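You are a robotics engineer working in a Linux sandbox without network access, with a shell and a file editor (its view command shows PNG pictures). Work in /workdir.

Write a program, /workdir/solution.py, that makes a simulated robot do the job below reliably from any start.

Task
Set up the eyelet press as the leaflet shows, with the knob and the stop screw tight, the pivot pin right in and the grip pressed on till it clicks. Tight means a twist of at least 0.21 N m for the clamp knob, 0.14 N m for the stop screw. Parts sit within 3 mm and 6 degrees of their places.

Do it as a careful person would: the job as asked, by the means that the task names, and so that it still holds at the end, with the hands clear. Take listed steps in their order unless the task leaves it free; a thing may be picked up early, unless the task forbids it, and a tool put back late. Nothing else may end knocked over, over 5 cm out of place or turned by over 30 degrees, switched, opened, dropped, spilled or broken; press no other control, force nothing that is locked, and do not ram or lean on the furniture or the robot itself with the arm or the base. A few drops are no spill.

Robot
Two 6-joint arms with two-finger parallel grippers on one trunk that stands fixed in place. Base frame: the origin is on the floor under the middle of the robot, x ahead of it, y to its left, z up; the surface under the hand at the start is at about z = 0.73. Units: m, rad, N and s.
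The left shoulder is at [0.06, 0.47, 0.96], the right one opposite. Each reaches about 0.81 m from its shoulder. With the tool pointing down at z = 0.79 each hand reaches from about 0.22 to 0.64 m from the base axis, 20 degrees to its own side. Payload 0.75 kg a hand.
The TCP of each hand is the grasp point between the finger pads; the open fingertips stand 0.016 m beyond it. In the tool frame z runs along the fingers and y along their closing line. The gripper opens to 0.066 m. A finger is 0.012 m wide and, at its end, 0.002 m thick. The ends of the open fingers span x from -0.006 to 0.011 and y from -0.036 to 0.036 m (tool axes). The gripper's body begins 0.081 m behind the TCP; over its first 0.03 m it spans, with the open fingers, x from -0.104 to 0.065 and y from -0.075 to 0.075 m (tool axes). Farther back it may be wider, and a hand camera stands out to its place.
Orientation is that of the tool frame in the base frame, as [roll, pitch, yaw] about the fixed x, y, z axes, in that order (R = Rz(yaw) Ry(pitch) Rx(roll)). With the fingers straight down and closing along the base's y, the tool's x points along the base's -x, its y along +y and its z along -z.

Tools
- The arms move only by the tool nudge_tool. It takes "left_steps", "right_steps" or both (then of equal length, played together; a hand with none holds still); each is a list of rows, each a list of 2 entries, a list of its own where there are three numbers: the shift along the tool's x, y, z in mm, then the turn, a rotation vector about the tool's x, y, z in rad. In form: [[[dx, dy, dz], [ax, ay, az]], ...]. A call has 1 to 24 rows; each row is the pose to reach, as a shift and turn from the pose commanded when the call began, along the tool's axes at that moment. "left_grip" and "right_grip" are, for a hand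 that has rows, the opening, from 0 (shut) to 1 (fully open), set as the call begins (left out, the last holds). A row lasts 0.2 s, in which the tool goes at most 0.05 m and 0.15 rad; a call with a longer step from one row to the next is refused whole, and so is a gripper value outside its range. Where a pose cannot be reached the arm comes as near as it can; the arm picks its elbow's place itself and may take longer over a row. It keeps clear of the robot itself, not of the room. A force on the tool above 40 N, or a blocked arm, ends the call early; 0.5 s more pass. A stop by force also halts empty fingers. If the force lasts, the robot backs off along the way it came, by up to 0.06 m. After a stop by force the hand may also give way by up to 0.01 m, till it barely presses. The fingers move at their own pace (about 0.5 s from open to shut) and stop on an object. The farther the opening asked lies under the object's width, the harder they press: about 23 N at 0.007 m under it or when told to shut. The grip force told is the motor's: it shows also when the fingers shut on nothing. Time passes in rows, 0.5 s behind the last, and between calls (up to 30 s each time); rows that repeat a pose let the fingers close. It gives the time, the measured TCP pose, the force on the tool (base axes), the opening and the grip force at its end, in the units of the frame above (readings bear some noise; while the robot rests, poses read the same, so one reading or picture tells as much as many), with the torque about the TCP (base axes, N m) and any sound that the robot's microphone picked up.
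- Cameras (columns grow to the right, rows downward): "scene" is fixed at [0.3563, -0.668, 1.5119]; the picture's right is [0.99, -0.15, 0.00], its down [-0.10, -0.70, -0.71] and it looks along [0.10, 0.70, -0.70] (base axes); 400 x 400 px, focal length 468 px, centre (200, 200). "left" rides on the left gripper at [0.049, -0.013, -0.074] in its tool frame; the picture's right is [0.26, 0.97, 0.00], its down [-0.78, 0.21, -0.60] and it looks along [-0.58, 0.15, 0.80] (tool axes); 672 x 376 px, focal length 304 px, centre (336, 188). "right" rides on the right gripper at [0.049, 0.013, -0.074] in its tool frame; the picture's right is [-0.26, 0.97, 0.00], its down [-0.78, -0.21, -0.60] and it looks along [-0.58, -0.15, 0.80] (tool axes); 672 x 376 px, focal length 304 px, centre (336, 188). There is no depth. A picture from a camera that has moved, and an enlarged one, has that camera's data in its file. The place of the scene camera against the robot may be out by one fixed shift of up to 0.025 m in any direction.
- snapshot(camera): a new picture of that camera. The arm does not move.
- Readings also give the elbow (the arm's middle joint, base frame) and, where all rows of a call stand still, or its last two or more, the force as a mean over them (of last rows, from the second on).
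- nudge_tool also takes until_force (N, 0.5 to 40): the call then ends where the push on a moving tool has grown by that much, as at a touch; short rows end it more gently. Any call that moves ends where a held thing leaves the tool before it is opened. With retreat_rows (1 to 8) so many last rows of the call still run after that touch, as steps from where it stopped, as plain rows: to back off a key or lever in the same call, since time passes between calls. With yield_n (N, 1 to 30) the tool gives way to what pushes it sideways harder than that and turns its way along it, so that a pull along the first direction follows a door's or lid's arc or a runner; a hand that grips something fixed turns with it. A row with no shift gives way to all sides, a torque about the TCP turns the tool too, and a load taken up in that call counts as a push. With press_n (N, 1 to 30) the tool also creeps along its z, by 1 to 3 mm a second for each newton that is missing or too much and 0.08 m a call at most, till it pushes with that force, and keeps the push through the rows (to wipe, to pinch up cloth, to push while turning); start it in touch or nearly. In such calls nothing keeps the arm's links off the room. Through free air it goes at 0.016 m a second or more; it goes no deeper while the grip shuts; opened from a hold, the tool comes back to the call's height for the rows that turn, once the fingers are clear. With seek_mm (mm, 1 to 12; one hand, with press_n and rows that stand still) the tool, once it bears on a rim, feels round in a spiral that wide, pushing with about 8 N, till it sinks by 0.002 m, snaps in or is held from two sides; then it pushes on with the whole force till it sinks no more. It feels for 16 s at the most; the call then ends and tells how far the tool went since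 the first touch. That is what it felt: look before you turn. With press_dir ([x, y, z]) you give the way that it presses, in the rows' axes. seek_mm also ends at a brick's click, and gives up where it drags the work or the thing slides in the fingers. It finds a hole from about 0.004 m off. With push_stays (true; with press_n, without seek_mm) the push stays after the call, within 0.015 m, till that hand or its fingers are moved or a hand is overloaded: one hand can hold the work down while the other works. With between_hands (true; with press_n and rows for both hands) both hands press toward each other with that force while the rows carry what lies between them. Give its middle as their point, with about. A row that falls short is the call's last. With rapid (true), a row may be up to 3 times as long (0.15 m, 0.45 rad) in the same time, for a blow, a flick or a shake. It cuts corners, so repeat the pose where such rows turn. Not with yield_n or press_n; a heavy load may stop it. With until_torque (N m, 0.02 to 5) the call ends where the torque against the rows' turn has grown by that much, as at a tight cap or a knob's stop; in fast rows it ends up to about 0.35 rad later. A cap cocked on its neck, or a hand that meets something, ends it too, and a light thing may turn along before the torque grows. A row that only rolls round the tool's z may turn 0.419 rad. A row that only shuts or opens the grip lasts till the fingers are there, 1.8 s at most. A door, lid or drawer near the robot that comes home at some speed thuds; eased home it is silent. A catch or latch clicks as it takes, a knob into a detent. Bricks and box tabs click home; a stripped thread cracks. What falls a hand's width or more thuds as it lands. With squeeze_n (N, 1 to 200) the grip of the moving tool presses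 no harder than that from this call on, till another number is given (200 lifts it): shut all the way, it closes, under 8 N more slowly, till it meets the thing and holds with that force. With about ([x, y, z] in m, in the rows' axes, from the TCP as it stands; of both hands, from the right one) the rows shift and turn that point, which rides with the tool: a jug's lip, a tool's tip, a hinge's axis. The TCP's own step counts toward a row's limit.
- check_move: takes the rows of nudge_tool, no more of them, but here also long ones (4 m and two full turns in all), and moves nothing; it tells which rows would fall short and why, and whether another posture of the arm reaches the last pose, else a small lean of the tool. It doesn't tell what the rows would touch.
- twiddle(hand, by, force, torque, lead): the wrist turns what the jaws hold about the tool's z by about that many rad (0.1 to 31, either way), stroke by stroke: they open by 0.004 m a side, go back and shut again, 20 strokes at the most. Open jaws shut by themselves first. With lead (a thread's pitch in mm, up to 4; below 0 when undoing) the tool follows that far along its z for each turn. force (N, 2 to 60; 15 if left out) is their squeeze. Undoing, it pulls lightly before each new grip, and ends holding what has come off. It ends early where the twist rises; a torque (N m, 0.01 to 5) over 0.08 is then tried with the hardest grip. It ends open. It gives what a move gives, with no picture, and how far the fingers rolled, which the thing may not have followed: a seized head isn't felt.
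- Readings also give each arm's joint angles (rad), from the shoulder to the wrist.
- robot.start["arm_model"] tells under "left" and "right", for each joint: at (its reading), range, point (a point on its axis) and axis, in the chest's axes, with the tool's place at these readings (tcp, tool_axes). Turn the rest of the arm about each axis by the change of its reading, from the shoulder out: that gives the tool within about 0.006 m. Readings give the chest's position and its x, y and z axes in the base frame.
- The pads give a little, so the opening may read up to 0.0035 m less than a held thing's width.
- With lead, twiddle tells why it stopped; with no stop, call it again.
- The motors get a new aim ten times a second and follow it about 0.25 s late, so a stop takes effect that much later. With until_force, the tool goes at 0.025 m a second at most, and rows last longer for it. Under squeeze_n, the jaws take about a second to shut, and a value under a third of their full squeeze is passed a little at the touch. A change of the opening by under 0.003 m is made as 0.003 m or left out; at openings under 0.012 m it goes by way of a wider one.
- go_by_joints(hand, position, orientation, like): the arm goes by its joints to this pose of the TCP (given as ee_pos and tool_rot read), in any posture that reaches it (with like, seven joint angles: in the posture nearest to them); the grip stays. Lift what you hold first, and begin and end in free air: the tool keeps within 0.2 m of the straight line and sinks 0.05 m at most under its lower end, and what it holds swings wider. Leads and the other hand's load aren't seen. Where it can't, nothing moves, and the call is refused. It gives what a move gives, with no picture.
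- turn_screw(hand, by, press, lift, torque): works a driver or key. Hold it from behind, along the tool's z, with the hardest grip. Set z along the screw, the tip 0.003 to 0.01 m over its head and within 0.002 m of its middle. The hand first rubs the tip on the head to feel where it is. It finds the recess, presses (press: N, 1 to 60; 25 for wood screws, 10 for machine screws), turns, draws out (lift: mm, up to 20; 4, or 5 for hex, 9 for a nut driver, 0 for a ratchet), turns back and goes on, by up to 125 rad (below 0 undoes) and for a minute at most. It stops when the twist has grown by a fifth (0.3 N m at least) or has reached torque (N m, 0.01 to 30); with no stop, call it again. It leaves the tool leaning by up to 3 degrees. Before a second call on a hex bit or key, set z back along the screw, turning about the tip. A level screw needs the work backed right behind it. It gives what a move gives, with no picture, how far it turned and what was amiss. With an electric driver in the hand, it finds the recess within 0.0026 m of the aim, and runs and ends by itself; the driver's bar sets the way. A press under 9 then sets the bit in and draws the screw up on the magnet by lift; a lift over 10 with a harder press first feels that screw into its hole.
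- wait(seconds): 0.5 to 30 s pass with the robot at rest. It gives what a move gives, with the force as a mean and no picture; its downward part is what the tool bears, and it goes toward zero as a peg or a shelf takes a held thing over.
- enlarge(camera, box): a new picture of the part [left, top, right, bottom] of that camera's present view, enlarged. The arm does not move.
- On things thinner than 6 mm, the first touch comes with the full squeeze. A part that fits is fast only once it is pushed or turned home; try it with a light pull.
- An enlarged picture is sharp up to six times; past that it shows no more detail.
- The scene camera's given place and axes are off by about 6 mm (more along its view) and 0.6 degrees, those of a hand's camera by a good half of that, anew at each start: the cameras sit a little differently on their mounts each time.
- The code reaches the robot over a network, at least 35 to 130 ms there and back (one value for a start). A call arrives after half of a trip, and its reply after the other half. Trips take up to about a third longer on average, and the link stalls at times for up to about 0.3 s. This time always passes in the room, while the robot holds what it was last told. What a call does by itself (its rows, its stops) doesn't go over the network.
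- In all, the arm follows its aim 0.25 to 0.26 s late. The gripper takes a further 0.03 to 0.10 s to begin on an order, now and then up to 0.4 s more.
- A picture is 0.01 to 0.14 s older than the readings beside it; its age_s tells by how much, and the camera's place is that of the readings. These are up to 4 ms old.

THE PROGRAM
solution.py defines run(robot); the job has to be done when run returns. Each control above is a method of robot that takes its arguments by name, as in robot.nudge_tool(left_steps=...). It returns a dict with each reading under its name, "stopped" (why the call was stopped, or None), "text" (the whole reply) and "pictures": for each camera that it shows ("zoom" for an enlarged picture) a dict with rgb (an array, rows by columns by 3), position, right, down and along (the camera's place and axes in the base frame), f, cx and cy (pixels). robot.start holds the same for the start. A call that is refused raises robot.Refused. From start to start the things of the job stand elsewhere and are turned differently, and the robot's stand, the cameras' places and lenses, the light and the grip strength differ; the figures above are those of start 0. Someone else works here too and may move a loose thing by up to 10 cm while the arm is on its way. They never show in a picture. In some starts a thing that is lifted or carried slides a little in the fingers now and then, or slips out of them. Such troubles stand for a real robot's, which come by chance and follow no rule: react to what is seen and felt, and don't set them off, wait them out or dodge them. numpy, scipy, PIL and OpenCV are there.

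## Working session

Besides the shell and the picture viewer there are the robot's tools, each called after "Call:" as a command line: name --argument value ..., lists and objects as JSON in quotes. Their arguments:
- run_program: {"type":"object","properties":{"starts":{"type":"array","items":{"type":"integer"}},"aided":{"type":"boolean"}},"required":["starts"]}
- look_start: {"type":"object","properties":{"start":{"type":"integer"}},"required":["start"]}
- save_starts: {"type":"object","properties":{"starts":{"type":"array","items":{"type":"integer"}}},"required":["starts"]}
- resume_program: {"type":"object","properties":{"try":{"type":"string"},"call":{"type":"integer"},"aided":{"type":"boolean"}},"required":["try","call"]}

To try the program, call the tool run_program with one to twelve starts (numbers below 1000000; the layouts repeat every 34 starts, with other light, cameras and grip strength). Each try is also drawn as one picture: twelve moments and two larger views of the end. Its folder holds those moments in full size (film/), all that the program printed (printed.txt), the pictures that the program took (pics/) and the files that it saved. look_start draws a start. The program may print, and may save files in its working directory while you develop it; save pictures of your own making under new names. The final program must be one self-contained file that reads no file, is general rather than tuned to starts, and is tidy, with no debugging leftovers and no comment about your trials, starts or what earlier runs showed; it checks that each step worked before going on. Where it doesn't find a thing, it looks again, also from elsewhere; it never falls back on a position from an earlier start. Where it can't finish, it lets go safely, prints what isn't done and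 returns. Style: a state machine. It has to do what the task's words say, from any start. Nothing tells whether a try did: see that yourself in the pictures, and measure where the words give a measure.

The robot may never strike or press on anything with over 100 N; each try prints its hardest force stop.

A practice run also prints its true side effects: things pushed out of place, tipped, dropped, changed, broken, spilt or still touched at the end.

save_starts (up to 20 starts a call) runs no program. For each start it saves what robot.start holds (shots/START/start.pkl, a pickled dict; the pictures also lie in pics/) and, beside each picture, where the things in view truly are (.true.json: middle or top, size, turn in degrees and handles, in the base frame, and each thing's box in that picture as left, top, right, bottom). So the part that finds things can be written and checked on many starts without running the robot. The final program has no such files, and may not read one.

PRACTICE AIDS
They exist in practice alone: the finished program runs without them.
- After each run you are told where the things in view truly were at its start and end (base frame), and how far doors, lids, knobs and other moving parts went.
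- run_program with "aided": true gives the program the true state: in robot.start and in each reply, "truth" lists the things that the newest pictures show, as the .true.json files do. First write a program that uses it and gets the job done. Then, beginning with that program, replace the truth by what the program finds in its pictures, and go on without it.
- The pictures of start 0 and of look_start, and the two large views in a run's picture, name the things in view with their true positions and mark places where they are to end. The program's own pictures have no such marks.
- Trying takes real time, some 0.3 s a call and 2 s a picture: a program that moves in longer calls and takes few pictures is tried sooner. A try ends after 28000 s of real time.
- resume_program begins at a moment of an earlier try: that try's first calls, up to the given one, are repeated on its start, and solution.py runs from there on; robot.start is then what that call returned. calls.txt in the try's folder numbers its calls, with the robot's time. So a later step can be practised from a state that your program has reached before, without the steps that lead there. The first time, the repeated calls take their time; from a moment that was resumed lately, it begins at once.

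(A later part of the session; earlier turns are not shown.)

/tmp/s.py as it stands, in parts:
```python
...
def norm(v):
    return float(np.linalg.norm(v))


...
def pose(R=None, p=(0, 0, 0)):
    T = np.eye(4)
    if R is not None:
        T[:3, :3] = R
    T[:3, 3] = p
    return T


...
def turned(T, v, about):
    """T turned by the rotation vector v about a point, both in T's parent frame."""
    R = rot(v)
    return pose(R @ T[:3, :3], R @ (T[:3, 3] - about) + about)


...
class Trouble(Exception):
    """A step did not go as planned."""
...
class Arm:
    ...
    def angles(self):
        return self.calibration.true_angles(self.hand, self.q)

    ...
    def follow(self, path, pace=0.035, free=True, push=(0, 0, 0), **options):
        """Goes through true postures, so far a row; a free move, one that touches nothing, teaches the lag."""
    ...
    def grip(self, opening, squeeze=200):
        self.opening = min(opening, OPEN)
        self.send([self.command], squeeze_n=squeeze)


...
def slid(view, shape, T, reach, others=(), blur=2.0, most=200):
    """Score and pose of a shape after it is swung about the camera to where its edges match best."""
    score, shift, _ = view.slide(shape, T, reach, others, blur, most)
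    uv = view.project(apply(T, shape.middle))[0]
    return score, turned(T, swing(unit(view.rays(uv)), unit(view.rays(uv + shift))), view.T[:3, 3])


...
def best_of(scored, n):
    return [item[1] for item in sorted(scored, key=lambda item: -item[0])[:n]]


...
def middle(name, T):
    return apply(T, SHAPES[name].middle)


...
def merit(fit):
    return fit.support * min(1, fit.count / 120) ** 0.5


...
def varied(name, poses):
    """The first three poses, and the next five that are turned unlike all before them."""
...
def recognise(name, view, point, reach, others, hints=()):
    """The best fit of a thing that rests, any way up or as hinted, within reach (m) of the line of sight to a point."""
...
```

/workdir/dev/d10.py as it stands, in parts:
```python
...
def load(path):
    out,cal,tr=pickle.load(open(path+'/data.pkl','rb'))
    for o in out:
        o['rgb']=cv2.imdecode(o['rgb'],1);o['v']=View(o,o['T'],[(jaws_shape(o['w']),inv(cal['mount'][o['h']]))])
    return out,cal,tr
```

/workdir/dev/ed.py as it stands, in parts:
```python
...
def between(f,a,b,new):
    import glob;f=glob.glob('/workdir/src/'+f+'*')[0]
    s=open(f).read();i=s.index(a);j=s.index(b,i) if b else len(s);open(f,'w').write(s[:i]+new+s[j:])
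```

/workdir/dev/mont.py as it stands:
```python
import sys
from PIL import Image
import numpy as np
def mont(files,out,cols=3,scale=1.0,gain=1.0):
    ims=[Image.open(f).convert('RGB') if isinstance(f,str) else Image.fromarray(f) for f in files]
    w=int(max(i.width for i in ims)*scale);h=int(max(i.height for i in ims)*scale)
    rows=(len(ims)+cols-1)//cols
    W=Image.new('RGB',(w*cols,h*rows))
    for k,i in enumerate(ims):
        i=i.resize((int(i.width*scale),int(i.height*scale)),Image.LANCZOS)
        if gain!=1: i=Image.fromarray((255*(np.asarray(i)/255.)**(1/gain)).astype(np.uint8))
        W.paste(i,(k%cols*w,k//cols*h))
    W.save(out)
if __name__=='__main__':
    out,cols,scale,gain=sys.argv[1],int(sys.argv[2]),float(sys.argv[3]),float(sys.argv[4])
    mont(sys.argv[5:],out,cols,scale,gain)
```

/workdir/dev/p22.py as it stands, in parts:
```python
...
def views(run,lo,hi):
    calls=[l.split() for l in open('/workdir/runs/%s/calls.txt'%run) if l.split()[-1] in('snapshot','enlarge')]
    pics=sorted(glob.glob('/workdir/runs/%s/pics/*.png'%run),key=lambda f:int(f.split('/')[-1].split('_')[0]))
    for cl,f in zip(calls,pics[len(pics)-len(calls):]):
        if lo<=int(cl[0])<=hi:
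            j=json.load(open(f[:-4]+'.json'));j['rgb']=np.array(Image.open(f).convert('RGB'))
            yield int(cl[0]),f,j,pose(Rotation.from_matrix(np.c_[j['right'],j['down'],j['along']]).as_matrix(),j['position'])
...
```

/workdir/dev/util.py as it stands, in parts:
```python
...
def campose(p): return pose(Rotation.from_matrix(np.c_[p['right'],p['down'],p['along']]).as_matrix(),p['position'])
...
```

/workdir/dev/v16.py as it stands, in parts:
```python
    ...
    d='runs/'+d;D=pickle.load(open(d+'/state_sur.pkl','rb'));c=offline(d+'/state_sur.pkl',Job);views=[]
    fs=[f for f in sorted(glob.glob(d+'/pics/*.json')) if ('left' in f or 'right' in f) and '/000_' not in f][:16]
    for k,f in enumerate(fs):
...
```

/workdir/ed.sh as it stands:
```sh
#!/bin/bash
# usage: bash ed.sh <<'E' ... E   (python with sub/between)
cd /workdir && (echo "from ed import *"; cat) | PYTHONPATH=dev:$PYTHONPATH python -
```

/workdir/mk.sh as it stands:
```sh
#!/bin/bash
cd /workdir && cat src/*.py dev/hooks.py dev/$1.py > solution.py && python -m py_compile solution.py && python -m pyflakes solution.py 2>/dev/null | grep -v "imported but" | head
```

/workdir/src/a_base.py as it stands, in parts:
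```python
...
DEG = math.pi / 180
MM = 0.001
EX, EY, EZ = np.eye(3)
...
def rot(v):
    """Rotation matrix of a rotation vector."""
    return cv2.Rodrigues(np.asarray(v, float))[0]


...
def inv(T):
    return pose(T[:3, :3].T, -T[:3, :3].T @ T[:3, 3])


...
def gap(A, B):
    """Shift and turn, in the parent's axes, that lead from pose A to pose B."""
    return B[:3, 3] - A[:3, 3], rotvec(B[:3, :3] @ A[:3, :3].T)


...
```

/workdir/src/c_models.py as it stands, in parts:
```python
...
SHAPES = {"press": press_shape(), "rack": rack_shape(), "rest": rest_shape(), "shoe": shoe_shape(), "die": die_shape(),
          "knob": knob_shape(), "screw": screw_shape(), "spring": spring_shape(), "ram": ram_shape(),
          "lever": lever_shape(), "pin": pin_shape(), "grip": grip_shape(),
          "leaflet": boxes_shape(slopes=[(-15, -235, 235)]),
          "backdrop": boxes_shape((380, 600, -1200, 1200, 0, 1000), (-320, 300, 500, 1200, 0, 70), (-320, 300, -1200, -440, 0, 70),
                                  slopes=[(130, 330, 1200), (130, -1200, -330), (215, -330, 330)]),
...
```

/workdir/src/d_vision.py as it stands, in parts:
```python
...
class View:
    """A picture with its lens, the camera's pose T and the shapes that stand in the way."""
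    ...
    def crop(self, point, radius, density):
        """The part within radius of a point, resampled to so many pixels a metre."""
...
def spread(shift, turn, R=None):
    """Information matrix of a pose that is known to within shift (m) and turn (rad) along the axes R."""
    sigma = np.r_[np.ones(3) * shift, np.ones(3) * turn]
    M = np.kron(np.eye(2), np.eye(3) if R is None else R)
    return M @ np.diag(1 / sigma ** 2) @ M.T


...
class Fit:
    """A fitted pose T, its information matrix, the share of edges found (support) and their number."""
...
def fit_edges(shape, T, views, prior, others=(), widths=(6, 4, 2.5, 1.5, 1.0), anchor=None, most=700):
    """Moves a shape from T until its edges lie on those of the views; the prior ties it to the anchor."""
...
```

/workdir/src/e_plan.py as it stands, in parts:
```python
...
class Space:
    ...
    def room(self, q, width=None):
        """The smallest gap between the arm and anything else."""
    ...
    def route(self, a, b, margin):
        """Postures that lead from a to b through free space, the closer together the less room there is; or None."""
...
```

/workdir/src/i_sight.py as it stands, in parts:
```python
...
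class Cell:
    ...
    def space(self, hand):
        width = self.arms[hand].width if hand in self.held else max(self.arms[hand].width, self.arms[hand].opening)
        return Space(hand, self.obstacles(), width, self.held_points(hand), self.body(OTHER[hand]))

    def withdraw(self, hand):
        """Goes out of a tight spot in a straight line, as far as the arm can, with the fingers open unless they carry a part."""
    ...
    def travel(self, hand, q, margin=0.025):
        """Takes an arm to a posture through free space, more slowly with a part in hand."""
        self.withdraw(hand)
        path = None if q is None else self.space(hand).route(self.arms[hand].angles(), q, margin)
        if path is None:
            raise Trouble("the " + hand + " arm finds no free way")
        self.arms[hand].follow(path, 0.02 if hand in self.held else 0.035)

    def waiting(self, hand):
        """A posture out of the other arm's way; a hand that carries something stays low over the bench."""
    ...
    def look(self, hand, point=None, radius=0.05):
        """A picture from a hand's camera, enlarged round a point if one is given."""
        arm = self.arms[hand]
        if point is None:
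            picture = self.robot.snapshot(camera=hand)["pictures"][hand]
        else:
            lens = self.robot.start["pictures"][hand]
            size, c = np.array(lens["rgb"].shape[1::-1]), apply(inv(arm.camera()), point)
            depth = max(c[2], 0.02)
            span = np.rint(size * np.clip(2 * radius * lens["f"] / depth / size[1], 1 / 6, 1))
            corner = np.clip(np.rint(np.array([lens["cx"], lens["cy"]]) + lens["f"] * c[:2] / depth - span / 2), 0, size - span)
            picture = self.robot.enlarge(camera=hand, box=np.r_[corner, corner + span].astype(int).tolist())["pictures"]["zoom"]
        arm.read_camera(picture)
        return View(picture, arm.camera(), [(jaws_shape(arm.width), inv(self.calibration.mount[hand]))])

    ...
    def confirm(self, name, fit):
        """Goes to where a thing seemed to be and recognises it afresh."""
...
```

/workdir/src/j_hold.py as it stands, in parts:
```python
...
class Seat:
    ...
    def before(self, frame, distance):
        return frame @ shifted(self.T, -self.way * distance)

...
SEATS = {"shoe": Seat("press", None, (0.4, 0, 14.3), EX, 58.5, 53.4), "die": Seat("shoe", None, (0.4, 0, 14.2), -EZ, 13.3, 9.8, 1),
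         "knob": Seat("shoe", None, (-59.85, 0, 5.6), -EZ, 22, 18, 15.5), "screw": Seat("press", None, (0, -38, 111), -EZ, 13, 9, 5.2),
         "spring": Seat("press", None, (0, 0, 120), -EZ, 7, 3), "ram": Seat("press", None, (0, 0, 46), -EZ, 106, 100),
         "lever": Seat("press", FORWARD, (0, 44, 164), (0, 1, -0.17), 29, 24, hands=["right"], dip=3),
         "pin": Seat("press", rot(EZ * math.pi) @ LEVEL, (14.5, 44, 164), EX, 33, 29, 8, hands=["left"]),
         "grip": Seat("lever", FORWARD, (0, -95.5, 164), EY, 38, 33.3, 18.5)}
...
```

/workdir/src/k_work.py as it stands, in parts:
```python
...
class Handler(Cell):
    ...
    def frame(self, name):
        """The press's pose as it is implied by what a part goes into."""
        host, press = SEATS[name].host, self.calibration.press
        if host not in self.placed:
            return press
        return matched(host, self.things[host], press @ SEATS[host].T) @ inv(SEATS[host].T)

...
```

```bash
cd /workdir && sed -n 68,79p src/e_plan.py && bash ed.sh <<'E'
between('i_','''    def travel(self, hand, q, margin=0.025):''','''    def waiting(self, hand):''','''    def travel(self, hand, q, margin=0.025):
        """Takes an arm to a posture through free space, more slowly with a part in hand; fingers that lack room open only there."""
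        arm, opening = self.arms[hand], self.arms[hand].opening
        self.withdraw(hand)
        if opening > arm.told and self.space(hand).room(arm.angles()) < 0.004:
            arm.opening = arm.told
        path = None if q is None else self.space(hand).route(arm.angles(), q, margin)
        if path is None:
            raise Trouble("the " + hand + " arm finds no free way")
        arm.follow(path, 0.02 if hand in self.held else 0.035)
        if opening > arm.opening:
            arm.grip(opening)

''')
sub('h_','''def laid(name, R, spot):''','''def cocked(T):
    """The poses in which the die may have caught on the rim of the hole where it would sit at T."""
    ways = [rot(EZ * a * DEG) @ EX for a in range(0, 360, 30)]
    return [pose(rot(np.cross(EZ, way) * 33 * DEG), T[:3, 3] + EZ * 0.008 - way * 0.0013) for way in ways]


def laid(name, R, spot):''')
sub('h_','''    starts = [slid(rough, shape, T, pixels, others, 1.6)[1] for T in hints] + varied(name, best_of(guesses, len(guesses)))
''','''    starts = best_of([slid(rough, shape, T, pixels, others, 1.6) for T in hints], 3) + varied(name, best_of(guesses, len(guesses)))
''')
sub('i_','''    def confirm(self, name, fit):
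        """Goes to where a thing seemed to be and recognises it afresh."""''','''    def confirm(self, name, fit, hints=()):
        """Goes to where a thing seemed to be and recognises it afresh; the hints are further poses worth trying."""''')
sub('i_','''others, [fit.T] * (n == name)) for n in rivals}''','''others, [fit.T, *hints] * (n == name)) for n in rivals}''')
sub('n_','''            if not any(self.confirm(name, Fit(T)) for T in places[:2]):''','''            seat = self.frame(name) @ SEATS[name].T if name == "die" else None
            hints = cocked(seat) if name == "die" and norm(gap(seat, places[0])[0]) < 0.02 else ()
            if not (self.confirm(name, Fit(places[0]), hints) or any(self.confirm(name, Fit(T)) for T in places[1:2])):''')
sub('n_','''            self.moving, self.brush["die"] = "knob", 0
''','''            self.moving = "knob"
''')
sub('n_','PATIENCE = 14','PATIENCE = 22')
E
grep -n -B2 -A3 "def waiting" src/i_sight.py; sed -n 1,14p src/d_vision.py | head -0; grep -n -A10 "^class View" src/d_vision.py; python -c "
import json;print(json.load(open('/workdir/runs/053_start73/pics/467_zoom.json')))"; grep -E "^\[46[6-9]\]" runs/053_start73/log.txt | cut -c1-80; grep -n "^def " dev/util.py
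```

```text
    def room(self, q, width=None):
        """The smallest gap between the arm and anything else."""
        P, r = body_balls(self.hand, q, self.width if width is None else width, self.held)
        least = min((P[:, 2] - r).min() - BENCH_Z, (off_stand(P) - r).min(), 0.06)
        for shape, back, middle in self.obstacles:
            near = np.linalg.norm(P - middle, axis=1) - r < shape.radius + max(least, 0)
            if near.any():
                least = min(least, (shape.distance(apply(back, P[near])) - r[near]).min())
        if self.rival is not None:
            least = min(least, (cdist(P, self.rival[0]) - r[:, None] - self.rival[1]).min() - 0.008)
        return least

67-            arm.grip(opening)
68-
69:    def waiting(self, hand):
70-        """A posture out of the other arm's way; a hand that carries something stays low over the bench."""
71-        for z, x in itertools.product((0.08, 0.12, 0.18) * (hand in self.held), (-0.08, -0.02, -0.14)):
72-            spot = apply(self.calibration.press, (x, -0.27 * SIDE[hand], z))
9:class View:
10-    """A picture with its lens, the camera's pose T and the shapes that stand in the way."""
11-
12-    def __init__(self, picture, T, screens=()):
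13-        self.rgb = np.asarray(picture["rgb"], np.uint8)
14-        self.f, self.centre = float(picture["f"]), np.array([picture["cx"], picture["cy"]], float) - 0.5
15-        self.size = np.array(self.rgb.shape[1::-1])
16-        self.T, self.screens = T, list(screens)
17-        self.soft = cv2.GaussianBlur(20 * np.sqrt(self.rgb.astype(np.float32) + 12), (0, 0), 0.8)
18-        self._maps = None
19-
{'position': [0.3526, -0.0216, 0.8679], 'right': [0.5837, 0.8058, -0.1001], 'down': [0.8096, -0.5681, 0.1474], 'along': [0.0619, -0.1671, -0.984], 'f': 544.5, 'cx': 360.2, 'cy': 336.6, 'age_s': 0.04}
[468] try die 0.47 157 0.228 False True False [547.8   23.51 760.02] 17.9
7:def reading(r,h):
9:def campose(p): return pose(Rotation.from_matrix(np.c_[p['right'],p['down'],p['along']]).as_matrix(),p['position'])
10:def ortho(p,T,o,a,b,ra,rb,s=4,gam=1.5,grid=10):
22:def draw(view,items,scale=1,gam=1.4,others=(),most=3000):
31:def vortho(view,T,*a,**k):
33:def note(*a):
35:def show(*a,**k): pass
```

```bash
cd /workdir/dev && cat > c1.py <<'E'
from util import *
import json,glob
d='/workdir/runs/053_start73/'
true=np.array([0.539,0.021,0.762]);P0=pose(rot(EZ*33*DEG),(0.537,0.025,0.73))
calls=[int(l.split()[0]) for l in open(d+'calls.txt') if l.split()[-1] in('enlarge','snapshot')]
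pics=sorted(glob.glob(d+'pics/*.json'),key=lambda f:int(f.split('/')[-1].split('_')[0]))
pics=[p for p in pics if not p.split('/')[-1].startswith('000')]
print(len(calls),len(pics),pics[-1])
want=sorted({int(f.split('/')[-1][:4]) for f in glob.glob(d+'dbg/*die_conf.jpg')})
for n in [n for n in want if n>460]:
    f=pics[calls.index(n)];p=json.load(open(f));p['rgb']=cv2.imread(f[:-4]+'png')[...,::-1]
    print(n,f[-14:],p['position'],p['f'])
E
python c1.py
```

```text
290 290 /workdir/runs/053_start73/pics/821_zoom.json
468 /523_zoom.json [0.3622, 0.157, 0.9596] 1466.1
473 /528_zoom.json [0.305, -0.1066, 0.9251] 1087.1
486 /541_zoom.json [0.4528, 0.2164, 1.0161] 1584.3
488 /544_zoom.json [0.4883, 0.2193, 0.9584] 1299.5
576 /634_zoom.json [0.3633, 0.1215, 0.9731] 1459.8
581 /639_zoom.json [0.2983, -0.104, 0.9261] 1089.1
624 /683_zoom.json [0.1872, 0.158, 0.956] 1253.8
727 /789_zoom.json [0.3428, 0.1034, 0.9869] 1545.3
```

```bash
cd /workdir/dev && cat >> c1.py <<'E'
    if n in (468,576,727,486,488):
        v=View(p,campose(p))
        best=max((fit_edges(SHAPES['press'],slid(v.crop(true,0.08,500),SHAPES['press'],turned(P0,v.T[:3,2]*r*DEG,v.T[:3,3]),60,(),2.5)[1],[v],spread(0.02,0.08),(),(14,10,8,6,4,3,2,1.5)) for r in range(-6,7,2)),key=lambda f:f.support)
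        Pp=best.T;v.T=P0@inv(Pp)@v.T
        others=[(SHAPES['press'],P0),(SHAPES['shoe'],P0@SEATS['shoe'].T),(SHAPES['knob'],SEATS['knob'].before(P0,0.011))]
        seat=P0@SEATS['die'].T;spot=middle('die',seat)
        for h in ([seat],[seat]+cocked(seat)):
            fit=recognise('die',v,spot,0.012+SHAPES['die'].radius*0.6,others,h)
            print('   press %.2f'%best.support,len(h),'merit %.2f'%merit(fit),np.round((middle('die',fit.T)-spot)@P0[:3,:3]/MM,1),round(math.acos(fit.T[2,2])/DEG))
E
python c1.py | grep -v zoom.json
```

```text
   press 0.57 1 merit 0.47 [ 8.7 -6.7  2.9] 102
   press 0.57 13 merit 0.73 [-1.5 -2.   8.8] 35
   press 0.74 1 merit 0.51 [18.5 11.5 11.9] 88
   press 0.74 13 merit 0.51 [18.5 11.5 11.9] 88
   press 0.68 1 merit 0.33 [ 9.7 17.7  9.4] 157
   press 0.68 13 merit 0.76 [-0.4 -2.5  8.6] 35
   press 0.58 1 merit 0.47 [-4.   5.7 15.6] 77
   press 0.58 13 merit 0.74 [-1.3 -3.7  7.3] 34
   press 0.59 1 merit 0.74 [-1.2 -3.2  8. ] 34
   press 0.59 13 merit 0.75 [-0.5 -4.1  6.9] 34
```

```bash
cd /workdir && bash ed.sh <<'E'
sub('n_','''            seat = self.frame(name) @ SEATS[name].T if name == "die" else None
            hints = cocked(seat) if name == "die" and norm(gap(seat, places[0])[0]) < 0.02 else ()
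            if not (self.confirm(name, Fit(places[0]), hints) or any(self.confirm(name, Fit(T)) for T in places[1:2])):''',
'''            hole = self.frame("die") @ SEATS["die"].T
            if not any(self.confirm(name, Fit(T), cocked(hole) * (name == "die" and norm(gap(hole, T)[0]) < 0.02)) for T in places[:2]):''')
E
grep -n "^def norm" -A2 src/a_base.py; grep -n "^norm" src/a_base.py; python dev/strip.py /tmp/s.py; ./mk.sh t10
```

```text
30:def norm(v):
31-    return float(np.linalg.norm(v))
32-
unused top: []
unused methods: []
unused attrs: []
2982 lines; long: []
```

Call:
run_program --starts '[136,138,140,141,142,143,147,149,152,175]' --aided true

```text
start 136: the program ran to its end; ended at 4380 s after 1742 calls; force stops 1, the hardest at 40 N; side effects: none; picture: runs/054_start136/film.png
truly, at the start (base frame, m): die shoe middle [0.449, 0.027, 0.735], turned 37.0 degrees; eyelet die middle [0.529, 0.167, 0.742], turned 111.0 degrees; return spring middle [0.346, 0.043, 0.743], turned 83.0 degrees; press ram middle [0.462, 0.241, 0.797], turned -72.0 degrees; press lever middle [0.574, -0.23, 0.762], turned -171.0 degrees; pivot pin middle [0.483, -0.241, 0.755], turned -46.0 degrees; clamp knob middle [0.541, 0.322, 0.744], turned 20.0 degrees; stop screw middle [0.427, 0.302, 0.741], turned 154.0 degrees; lever grip middle [0.558, -0.314, 0.759], turned -46.0 degrees; tooling rack middle [0.411, 0.196, 0.752], turned -72.0 degrees; lever rest middle [0.549, -0.261, 0.742], turned -46.0 degrees; rewind button middle [0.369, 0.477, 0.747], turned -76.0 degrees
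truly, at the end (base frame, m): die shoe middle [0.52, -0.047, 0.749], turned -76.0 degrees; eyelet die middle [0.553, -0.039, 0.756], turned 2.0 degrees; return spring middle [0.553, -0.04, 0.863], turned 133.0 degrees; press ram middle [0.553, -0.039, 0.831], turned -57.0 degrees; press lever middle [0.565, -0.077, 0.894], turned 102.0 degrees; pivot pin middle [0.532, 0.001, 0.894], turned -76.0 degrees; clamp knob middle [0.495, -0.054, 0.755], turned 142.0 degrees; stop screw middle [0.562, -0.076, 0.858], turned -79.0 degrees; lever grip middle [0.398, -0.137, 0.741], turned -30.0 degrees; rewind button middle [0.369, 0.477, 0.747], turned -76.0 degrees; spring drum middle [0.412, 0.542, 0.746], turned -76.0 degrees; small parts board middle [0.392, 0.508, 0.741], turned -76.0 degrees; brake ring middle [0.425, 0.49, 0.751], turned -76.0 degrees; lower tape shell middle [0.266, 0.759, 0.74], turned -96.0 degrees; tape spool middle [0.295, 0.848, 0.737], turned -61.0 degrees
Trouble while fitting the lever: the lever does not go in
Trouble while fitting the lever: the right arm cannot follow a line
Trouble while fitting the lever: the lever does not go in
Trouble while fitting the lever: there is no way to handle the pin
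Trouble while fitting the lever: the lever does not go in
Trouble while fitting the lever: the fingers missed the lever
Trouble while fitting the lever: the fingers missed the lever
Trouble while fitting the lever: the lever lies otherwise than was thought
Trouble while fitting the grip: the grip is not in its seat
Trouble while fitting the grip: the left arm was stopped: a pose was out of reach
Trouble while fitting the lever: the right arm was stopped: it ended far from its aim
Trouble while fitting the grip: 'grip'
Trouble while fitting the grip: 'grip'
Trouble while fitting the grip: 'grip'
Trouble while fitting the grip: 'grip'
Trouble while fitting the grip: 'grip'
Trouble while fitting the grip: 'grip'
Trouble while fitting the grip: 'grip'
Trouble while fitting the grip: 'grip'
Trouble while fitting the grip: 'grip'
Trouble while fitting the grip: 'grip'
Trouble while fitting the grip: 'grip'
Trouble while fitting the grip: 'grip'
Trouble while fitting the grip: 'grip'
Trouble while fitting the grip: 'grip'
Trouble while fitting the grip: 'grip'
Trouble while fitting the grip: 'grip'
Trouble while fitting the grip: 'grip'
Trouble while fitting the grip: 'grip'
Trouble while fitting the grip: 'grip'
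Trouble while fitting the grip: 'grip'
Not fitted, or not confirmed: grip

start 138: the program ran to its end; ended at 2479 s after 938 calls; force stops 0; side effects: none; picture: runs/054_start138/film.png
truly, at the start (base frame, m): die shoe middle [0.395, 0.303, 0.735], turned 63.0 degrees; eyelet die middle [0.383, -0.019, 0.742], turned -58.0 degrees; return spring middle [0.363, 0.175, 0.743], turned -22.0 degrees; press ram middle [0.552, 0.246, 0.797], turned -79.0 degrees; press lever middle [0.532, -0.195, 0.762], turned 171.0 degrees; pivot pin middle [0.441, -0.177, 0.755], turned -64.0 degrees; clamp knob middle [0.624, 0.227, 0.744], turned 103.0 degrees; stop screw middle [0.509, 0.218, 0.753], turned -23.0 degrees; lever grip middle [0.49, -0.27, 0.759], turned -65.0 degrees; tooling rack middle [0.496, 0.207, 0.752], turned -79.0 degrees; lever rest middle [0.497, -0.216, 0.742], turned -64.0 degrees; rewind button middle [0.425, 0.488, 0.747], turned -79.0 degrees; brake ring middle [0.482, 0.5, 0.751], turned -79.0 degrees; small parts board middle [0.45, 0.519, 0.741], turned -79.0 degrees; button spring middle [0.415, 0.54, 0.745], turned -79.0 degrees
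truly, at the end (base frame, m): die shoe middle [0.553, -0.042, 0.749], turned -79.0 degrees; eyelet die middle [0.586, -0.036, 0.756], turned -128.0 degrees; return spring middle [0.585, -0.036, 0.863], turned -9.0 degrees; press ram middle [0.585, -0.036, 0.831], turned -69.0 degrees; press lever middle [0.593, -0.074, 0.894], turned -77.0 degrees; pivot pin middle [0.567, 0.006, 0.894], turned -79.0 degrees; clamp knob middle [0.526, -0.047, 0.755], turned 130.0 degrees; stop screw middle [0.592, -0.073, 0.858], turned -102.0 degrees; lever grip middle [0.611, -0.161, 0.893], turned 13.0 degrees
Trouble while fitting the lever: there is no way to handle the pin
Trouble while fitting the lever: the left arm was stopped: the held thing left the tool
The press is set up.

start 140: the program ran to its end; ended at 2697 s after 1046 calls; force stops 0; side effects: none; picture: runs/054_start140/film.png
truly, at the start (base frame, m): die shoe middle [0.389, 0.113, 0.735], turned 68.0 degrees; eyelet die middle [0.439, 0.098, 0.752], turned -125.0 degrees; return spring middle [0.323, 0.257, 0.74], turned 151.0 degrees; press ram middle [0.493, 0.346, 0.797], turned -95.0 degrees; press lever middle [0.483, -0.192, 0.762], turned 136.0 degrees; pivot pin middle [0.42, -0.126, 0.755], turned -99.0 degrees; clamp knob middle [0.532, 0.163, 0.744], turned 72.0 degrees; stop screw middle [0.369, 0.244, 0.738], turned -5.0 degrees; lever grip middle [0.406, -0.23, 0.759], turned -100.0 degrees; lever rest middle [0.443, -0.19, 0.742], turned -99.0 degrees; tooling rack middle [0.428, 0.323, 0.752], turned -95.0 degrees
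truly, at the end (base frame, m): die shoe middle [0.48, 0.03, 0.749], turned -98.0 degrees; eyelet die middle [0.512, 0.025, 0.756], turned 32.0 degrees; return spring middle [0.513, 0.025, 0.863], turned -72.0 degrees; press ram middle [0.513, 0.026, 0.831], turned -153.0 degrees; press lever middle [0.507, -0.014, 0.894], turned 92.0 degrees; pivot pin middle [0.509, 0.07, 0.894], turned -98.0 degrees; clamp knob middle [0.453, 0.033, 0.755], turned 167.0 degrees; stop screw middle [0.507, -0.012, 0.858], turned 108.0 degrees; lever grip middle [0.494, -0.102, 0.893], turned -6.0 degrees; board cover middle [0.39, -0.543, 0.743], turned -8.0 degrees
Trouble while fitting the die: the die is not in its seat
Trouble while fitting the knob: the knob is not in its seat
The press is set up.

start 141: the program ran to its end; ended at 2539 s after 920 calls; force stops 0; side effects: none; picture: runs/054_start141/film.png
truly, at the start (base frame, m): die shoe middle [0.321, 0.023, 0.735], turned 86.0 degrees; eyelet die middle [0.242, 0.147, 0.742], turned 111.0 degrees; return spring middle [0.531, 0.28, 0.743], turned 86.0 degrees; press ram middle [0.379, 0.294, 0.797], turned -56.0 degrees; press lever middle [0.517, -0.09, 0.762], turned -153.0 degrees; pivot pin middle [0.433, -0.129, 0.755], turned -28.0 degrees; clamp knob middle [0.444, 0.174, 0.744], turned 97.0 degrees; stop screw middle [0.311, 0.239, 0.753], turned -109.0 degrees; lever grip middle [0.527, -0.175, 0.759], turned -28.0 degrees; lever rest middle [0.502, -0.128, 0.742], turned -28.0 degrees; tooling rack middle [0.344, 0.236, 0.752], turned -56.0 degrees
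truly, at the end (base frame, m): die shoe middle [0.509, 0.007, 0.749], turned -57.0 degrees; eyelet die middle [0.537, 0.025, 0.756], turned 64.0 degrees; return spring middle [0.536, 0.025, 0.863], turned -6.0 degrees; press ram middle [0.536, 0.025, 0.831], turned -128.0 degrees; press lever middle [0.558, -0.008, 0.894], turned -56.0 degrees; pivot pin middle [0.505, 0.057, 0.894], turned -57.0 degrees; clamp knob middle [0.486, -0.008, 0.755], turned 115.0 degrees; stop screw middle [0.557, -0.007, 0.858], turned -123.0 degrees; lever grip middle [0.607, -0.082, 0.893], turned 35.0 degrees; sewing tape leaflet middle [0.325, 0.77, 0.863], turned -57.0 degrees; brake ring middle [0.242, 0.484, 0.751], turned -57.0 degrees; small parts board middle [0.205, 0.489, 0.741], turned -57.0 degrees
Trouble while fitting the shoe: the shoe is not where it was
Trouble while fitting the shoe: the shoe lies otherwise than was thought
The press is set up.

start 142: the program ran to its end; ended at 1168 s after 389 calls; force stops 0; side effects: none; picture: runs/054_start142/film.png
truly, at the start (base frame, m): die shoe middle [0.403, -0.024, 0.735], turned 147.0 degrees; eyelet die middle [0.435, -0.024, 0.742], turned -4.0 degrees; return spring middle [0.39, 0.187, 0.755], turned -123.0 degrees; press ram middle [0.479, 0.264, 0.797], turned -82.0 degrees; press lever middle [0.578, -0.32, 0.762], turned 125.0 degrees; pivot pin middle [0.528, -0.242, 0.755], turned -110.0 degrees; clamp knob middle [0.632, 0.183, 0.744], turned -84.0 degrees; stop screw middle [0.579, 0.05, 0.741], turned 91.0 degrees; lever grip middle [0.495, -0.342, 0.759], turned -111.0 degrees; tooling rack middle [0.422, 0.229, 0.752], turned -82.0 degrees; lever rest middle [0.539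, -0.31, 0.742], turned -110.0 degrees; eyelet press leaflet middle [0.787, -0.171, 0.863], turned -94.0 degrees
truly, at the end (base frame, m): die shoe middle [0.486, -0.075, 0.749], turned -94.0 degrees; eyelet die middle [0.518, -0.077, 0.756], turned -140.0 degrees; return spring middle [0.39, 0.187, 0.755], turned -123.0 degrees; press ram middle [0.479, 0.264, 0.797], turned -82.0 degrees; press lever middle [0.578, -0.32, 0.762], turned 125.0 degrees; pivot pin middle [0.528, -0.242, 0.755], turned -110.0 degrees; clamp knob middle [0.458, -0.073, 0.755], turned 134.0 degrees; stop screw middle [0.614, -0.031, 0.738], turned 140.0 degrees; lever grip middle [0.495, -0.342, 0.759], turned -111.0 degrees; board cover middle [0.433, -0.653, 0.743], turned -4.0 degrees
Trouble while fitting the screw: the screw is not where it was
Trouble while fitting the screw: there is no way to handle the screw
Trouble while fitting the screw: there is no way to handle the screw
Trouble while fitting the screw: there is no way to handle the screw
Trouble while fitting the screw: there is no way to handle the screw
Trouble while fitting the screw: there is no way to handle the screw
Trouble while fitting the screw: there is no way to handle the screw
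Trouble while fitting the screw: there is no way to handle the screw
Trouble while fitting the screw: there is no way to handle the screw
Trouble while fitting the screw: there is no way to handle the screw
Trouble while fitting the screw: there is no way to handle the screw
Trouble while fitting the screw: there is no way to handle the screw
Trouble while fitting the screw: there is no way to handle the screw
Trouble while fitting the screw: there is no way to handle the screw
Trouble while fitting the screw: there is no way to handle the screw
Trouble while fitting the screw: there is no way to handle the screw
Trouble while fitting the screw: there is no way to handle the screw
Trouble while fitting the screw: there is no way to handle the screw
Trouble while fitting the screw: there is no way to handle the screw
Trouble while fitting the screw: there is no way to handle the screw
Trouble while fitting the screw: there is no way to handle the screw
Trouble while fitting the screw: there is no way to handle the screw
Not fitted, or not confirmed: screw, spring, ram, lever, pin, grip

start 143: the program ran to its end; ended at 2140 s after 791 calls; force stops 0; side effects: none; picture: runs/054_start143/film.png
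truly, at the start (base frame, m): die shoe middle [0.576, -0.252, 0.735], turned 41.0 degrees; eyelet die middle [0.306, -0.028, 0.742], turned 50.0 degrees; return spring middle [0.322, 0.165, 0.743], turned -26.0 degrees; press ram middle [0.522, 0.224, 0.797], turned -56.0 degrees; press lever middle [0.368, -0.291, 0.762], turned 153.0 degrees; pivot pin middle [0.288, -0.246, 0.755], turned -82.0 degrees; clamp knob middle [0.496, 0.022, 0.744], turned 151.0 degrees; stop screw middle [0.476, 0.22, 0.753], turned -14.0 degrees; lever grip middle [0.306, -0.35, 0.759], turned -82.0 degrees; lever rest middle [0.329, -0.301, 0.742], turned -82.0 degrees; tooling rack middle [0.487, 0.166, 0.752], turned -56.0 degrees
truly, at the end (base frame, m): die shoe middle [0.457, -0.128, 0.749], turned -87.0 degrees; eyelet die middle [0.49, -0.126, 0.756], turned -52.0 degrees; return spring middle [0.489, -0.126, 0.863], turned -19.0 degrees; press ram middle [0.489, -0.126, 0.831], turned -11.0 degrees; press lever middle [0.492, -0.166, 0.894], turned 96.0 degrees; pivot pin middle [0.478, -0.083, 0.894], turned -87.0 degrees; clamp knob middle [0.429, -0.13, 0.755], turned 115.0 degrees; stop screw middle [0.491, -0.165, 0.858], turned -73.0 degrees; lever grip middle [0.497, -0.254, 0.892], turned 5.0 degrees; board cover middle [0.478, -0.708, 0.743], turned 3.0 degrees; lever rest middle [0.33, -0.301, 0.742], turned -82.0 degrees
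The press is set up.

start 147: the program ran to its end; ended at 1965 s after 725 calls; force stops 1, the hardest at 40 N; side effects: none; picture: runs/054_start147/film.png
truly, at the start (base frame, m): die shoe middle [0.54, 0.193, 0.735], turned -179.0 degrees; eyelet die middle [0.374, 0.316, 0.754], turned 103.0 degrees; return spring middle [0.245, 0.222, 0.743], turned -47.0 degrees; press ram middle [0.345, 0.386, 0.797], turned -73.0 degrees; press lever middle [0.454, -0.065, 0.762], turned 149.0 degrees; pivot pin middle [0.378, -0.014, 0.755], turned -86.0 degrees; clamp knob middle [0.533, 0.328, 0.744], turned -93.0 degrees; stop screw middle [0.393, 0.234, 0.741], turned -29.0 degrees; lever grip middle [0.388, -0.119, 0.759], turned -87.0 degrees; tooling rack middle [0.293, 0.342, 0.752], turned -73.0 degrees; lever rest middle [0.415, -0.072, 0.742], turned -86.0 degrees
truly, at the end (base frame, m): die shoe middle [0.416, 0.092, 0.749], turned -81.0 degrees; eyelet die middle [0.448, 0.097, 0.756], turned -34.0 degrees; return spring middle [0.448, 0.098, 0.863], turned 43.0 degrees; press ram middle [0.448, 0.097, 0.831], turned -134.0 degrees; press lever middle [0.455, 0.058, 0.894], turned 102.0 degrees; pivot pin middle [0.432, 0.139, 0.894], turned -80.0 degrees; clamp knob middle [0.389, 0.087, 0.755], turned -161.0 degrees; stop screw middle [0.455, 0.06, 0.858], turned -175.0 degrees; lever grip middle [0.47, -0.029, 0.892], turned 12.0 degrees; brake ring middle [0.36, 0.635, 0.751], turned -80.0 degrees; small parts board middle [0.328, 0.655, 0.741], turned -80.0 degrees; tooling rack middle [0.293, 0.342, 0.752], turned -73.0 degrees; board cover middle [0.501, -0.482, 0.743], turned 10.0 degrees
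Trouble while fitting the shoe: the shoe is not where it was
Trouble while fitting the lever: the lever lies otherwise than was thought
The press is set up.

start 149: the program ran to its end; ended at 2722 s after 884 calls; force stops 3, the hardest at 40 N; side effects: none; picture: runs/054_start149/film.png
truly, at the start (base frame, m): die shoe middle [0.375, 0.177, 0.735], turned 56.0 degrees; eyelet die middle [0.334, 0.284, 0.742], turned -132.0 degrees; return spring middle [0.296, 0.148, 0.743], turned -63.0 degrees; press ram middle [0.486, 0.452, 0.797], turned -93.0 degrees; press lever middle [0.474, -0.103, 0.762], turned 150.0 degrees; pivot pin middle [0.396, -0.054, 0.755], turned -85.0 degrees; clamp knob middle [0.476, 0.268, 0.744], turned 6.0 degrees; stop screw middle [0.442, 0.31, 0.741], turned 103.0 degrees; lever grip middle [0.408, -0.158, 0.759], turned -85.0 degrees; lever rest middle [0.435, -0.111, 0.742], turned -85.0 degrees; tooling rack middle [0.423, 0.428, 0.752], turned -93.0 degrees; eyelet press leaflet middle [0.68, 0.094, 0.863], turned -90.0 degrees
truly, at the end (base frame, m): die shoe middle [0.459, 0.111, 0.749], turned -84.0 degrees; return spring middle [0.492, 0.114, 0.863], turned -51.0 degrees; press ram middle [0.492, 0.115, 0.831], turned -172.0 degrees; press lever middle [0.458, 0.113, 0.762], turned -74.0 degrees; pivot pin middle [0.343, 0.049, 0.737], turned -146.0 degrees; clamp knob middle [0.432, 0.108, 0.755], turned 178.0 degrees; stop screw middle [0.496, 0.076, 0.858], turned -150.0 degrees; lever grip middle [0.408, -0.158, 0.759], turned -86.0 degrees; tooling rack middle [0.423, 0.428, 0.752], turned -93.0 degrees; board cover middle [0.507, -0.467, 0.743], turned 6.0 degrees
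Trouble while fitting the lever: the lever is not in its seat
Trouble while fitting the lever: the lever was not found
Trouble while fitting the lever: the lever was not found
Trouble while fitting the lever: the lever was not found
Trouble while fitting the lever: there is no way to handle the lever
Trouble while fitting the lever: there is no way to handle the lever
Trouble while fitting the lever: there is no way to handle the lever
Trouble while fitting the lever: there is no way to handle the lever
Trouble while fitting the lever: the left arm was stopped: the force on the tool passed its limit at 40 N (the re
Trouble while fitting the lever: the left arm was stopped: the force on the tool passed its limit at 40 N (the re
Trouble while fitting the lever: there is no way to handle the lever
Trouble while fitting the lever: there is no way to handle the lever
Trouble while fitting the lever: there is no way to handle the lever
Trouble while fitting the lever: there is no way to handle the lever
Trouble while fitting the lever: there is no way to handle the lever
Not fitted, or not confirmed: lever, pin, grip

start 152: the program ran to its end; ended at 3034 s after 1177 calls; force stops 0; side effects: none; picture: runs/054_start152/film.png
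truly, at the start (base frame, m): die shoe middle [0.262, 0.138, 0.735], turned -110.0 degrees; eyelet die middle [0.489, 0.12, 0.742], turned 151.0 degrees; return spring middle [0.279, 0.376, 0.74], turned 98.0 degrees; press ram middle [0.449, 0.462, 0.797], turned -81.0 degrees; press lever middle [0.509, -0.101, 0.762], turned 160.0 degrees; pivot pin middle [0.424, -0.067, 0.755], turned -75.0 degrees; clamp knob middle [0.484, 0.314, 0.744], turned 178.0 degrees; stop screw middle [0.366, 0.413, 0.753], turned -170.0 degrees; lever grip middle [0.454, -0.167, 0.759], turned -75.0 degrees; lever rest middle [0.472, -0.116, 0.742], turned -75.0 degrees
truly, at the end (base frame, m): die shoe middle [0.371, 0.103, 0.749], turned -83.0 degrees; eyelet die middle [0.404, 0.106, 0.756], turned -80.0 degrees; press ram middle [0.405, 0.107, 0.831], turned -169.0 degrees; press lever middle [0.408, 0.067, 0.894], turned 95.0 degrees; pivot pin middle [0.39, 0.149, 0.894], turned -84.0 degrees; clamp knob middle [0.344, 0.1, 0.755], turned 132.0 degrees; stop screw middle [0.408, 0.069, 0.858], turned -150.0 degrees; lever grip middle [0.418, -0.021, 0.892], turned 9.0 degrees; board cover middle [0.422, -0.475, 0.743], turned 6.0 degrees; tooling rack middle [0.392, 0.424, 0.752], turned -80.0 degrees
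Trouble while fitting the die: the die is not in its seat
Trouble while fitting the die: there is no way to handle the die
Trouble while fitting the die: there is no way to handle the die
Trouble while fitting the die: there is no way to handle the die
Trouble while fitting the die: the die does not go in
Trouble while fitting the die: the die does not go in
The press is set up.

start 175: the program ran to its end; ended at 2612 s after 962 calls; force stops 0; side effects: none; picture: runs/054_start175/film.png
truly, at the start (base frame, m): die shoe middle [0.321, 0.023, 0.735], turned 86.0 degrees; return spring middle [0.531, 0.28, 0.743], turned 86.0 degrees; press ram middle [0.379, 0.294, 0.797], turned -56.0 degrees; press lever middle [0.517, -0.09, 0.762], turned -153.0 degrees; pivot pin middle [0.433, -0.129, 0.755], turned -28.0 degrees; clamp knob middle [0.444, 0.174, 0.744], turned 97.0 degrees; stop screw middle [0.311, 0.239, 0.753], turned -109.0 degrees; lever grip middle [0.527, -0.175, 0.759], turned -28.0 degrees; tooling rack middle [0.344, 0.236, 0.752], turned -56.0 degrees; lever rest middle [0.502, -0.128, 0.742], turned -28.0 degrees; brake ring middle [0.242, 0.484, 0.751], turned -57.0 degrees
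truly, at the end (base frame, m): die shoe middle [0.509, 0.007, 0.749], turned -57.0 degrees; eyelet die middle [0.536, 0.025, 0.756], turned 65.0 degrees; return spring middle [0.536, 0.026, 0.863], turned -6.0 degrees; press ram middle [0.537, 0.025, 0.831], turned -34.0 degrees; press lever middle [0.558, -0.008, 0.894], turned 124.0 degrees; pivot pin middle [0.505, 0.057, 0.894], turned -57.0 degrees; clamp knob middle [0.486, -0.008, 0.755], turned 120.0 degrees; stop screw middle [0.557, -0.007, 0.858], turned -134.0 degrees; lever grip middle [0.606, -0.083, 0.893], turned 34.0 degrees
Trouble while fitting the lever: the lever lies otherwise than was thought
Trouble while fitting the grip: the grip has not clicked
The press is set up.
```

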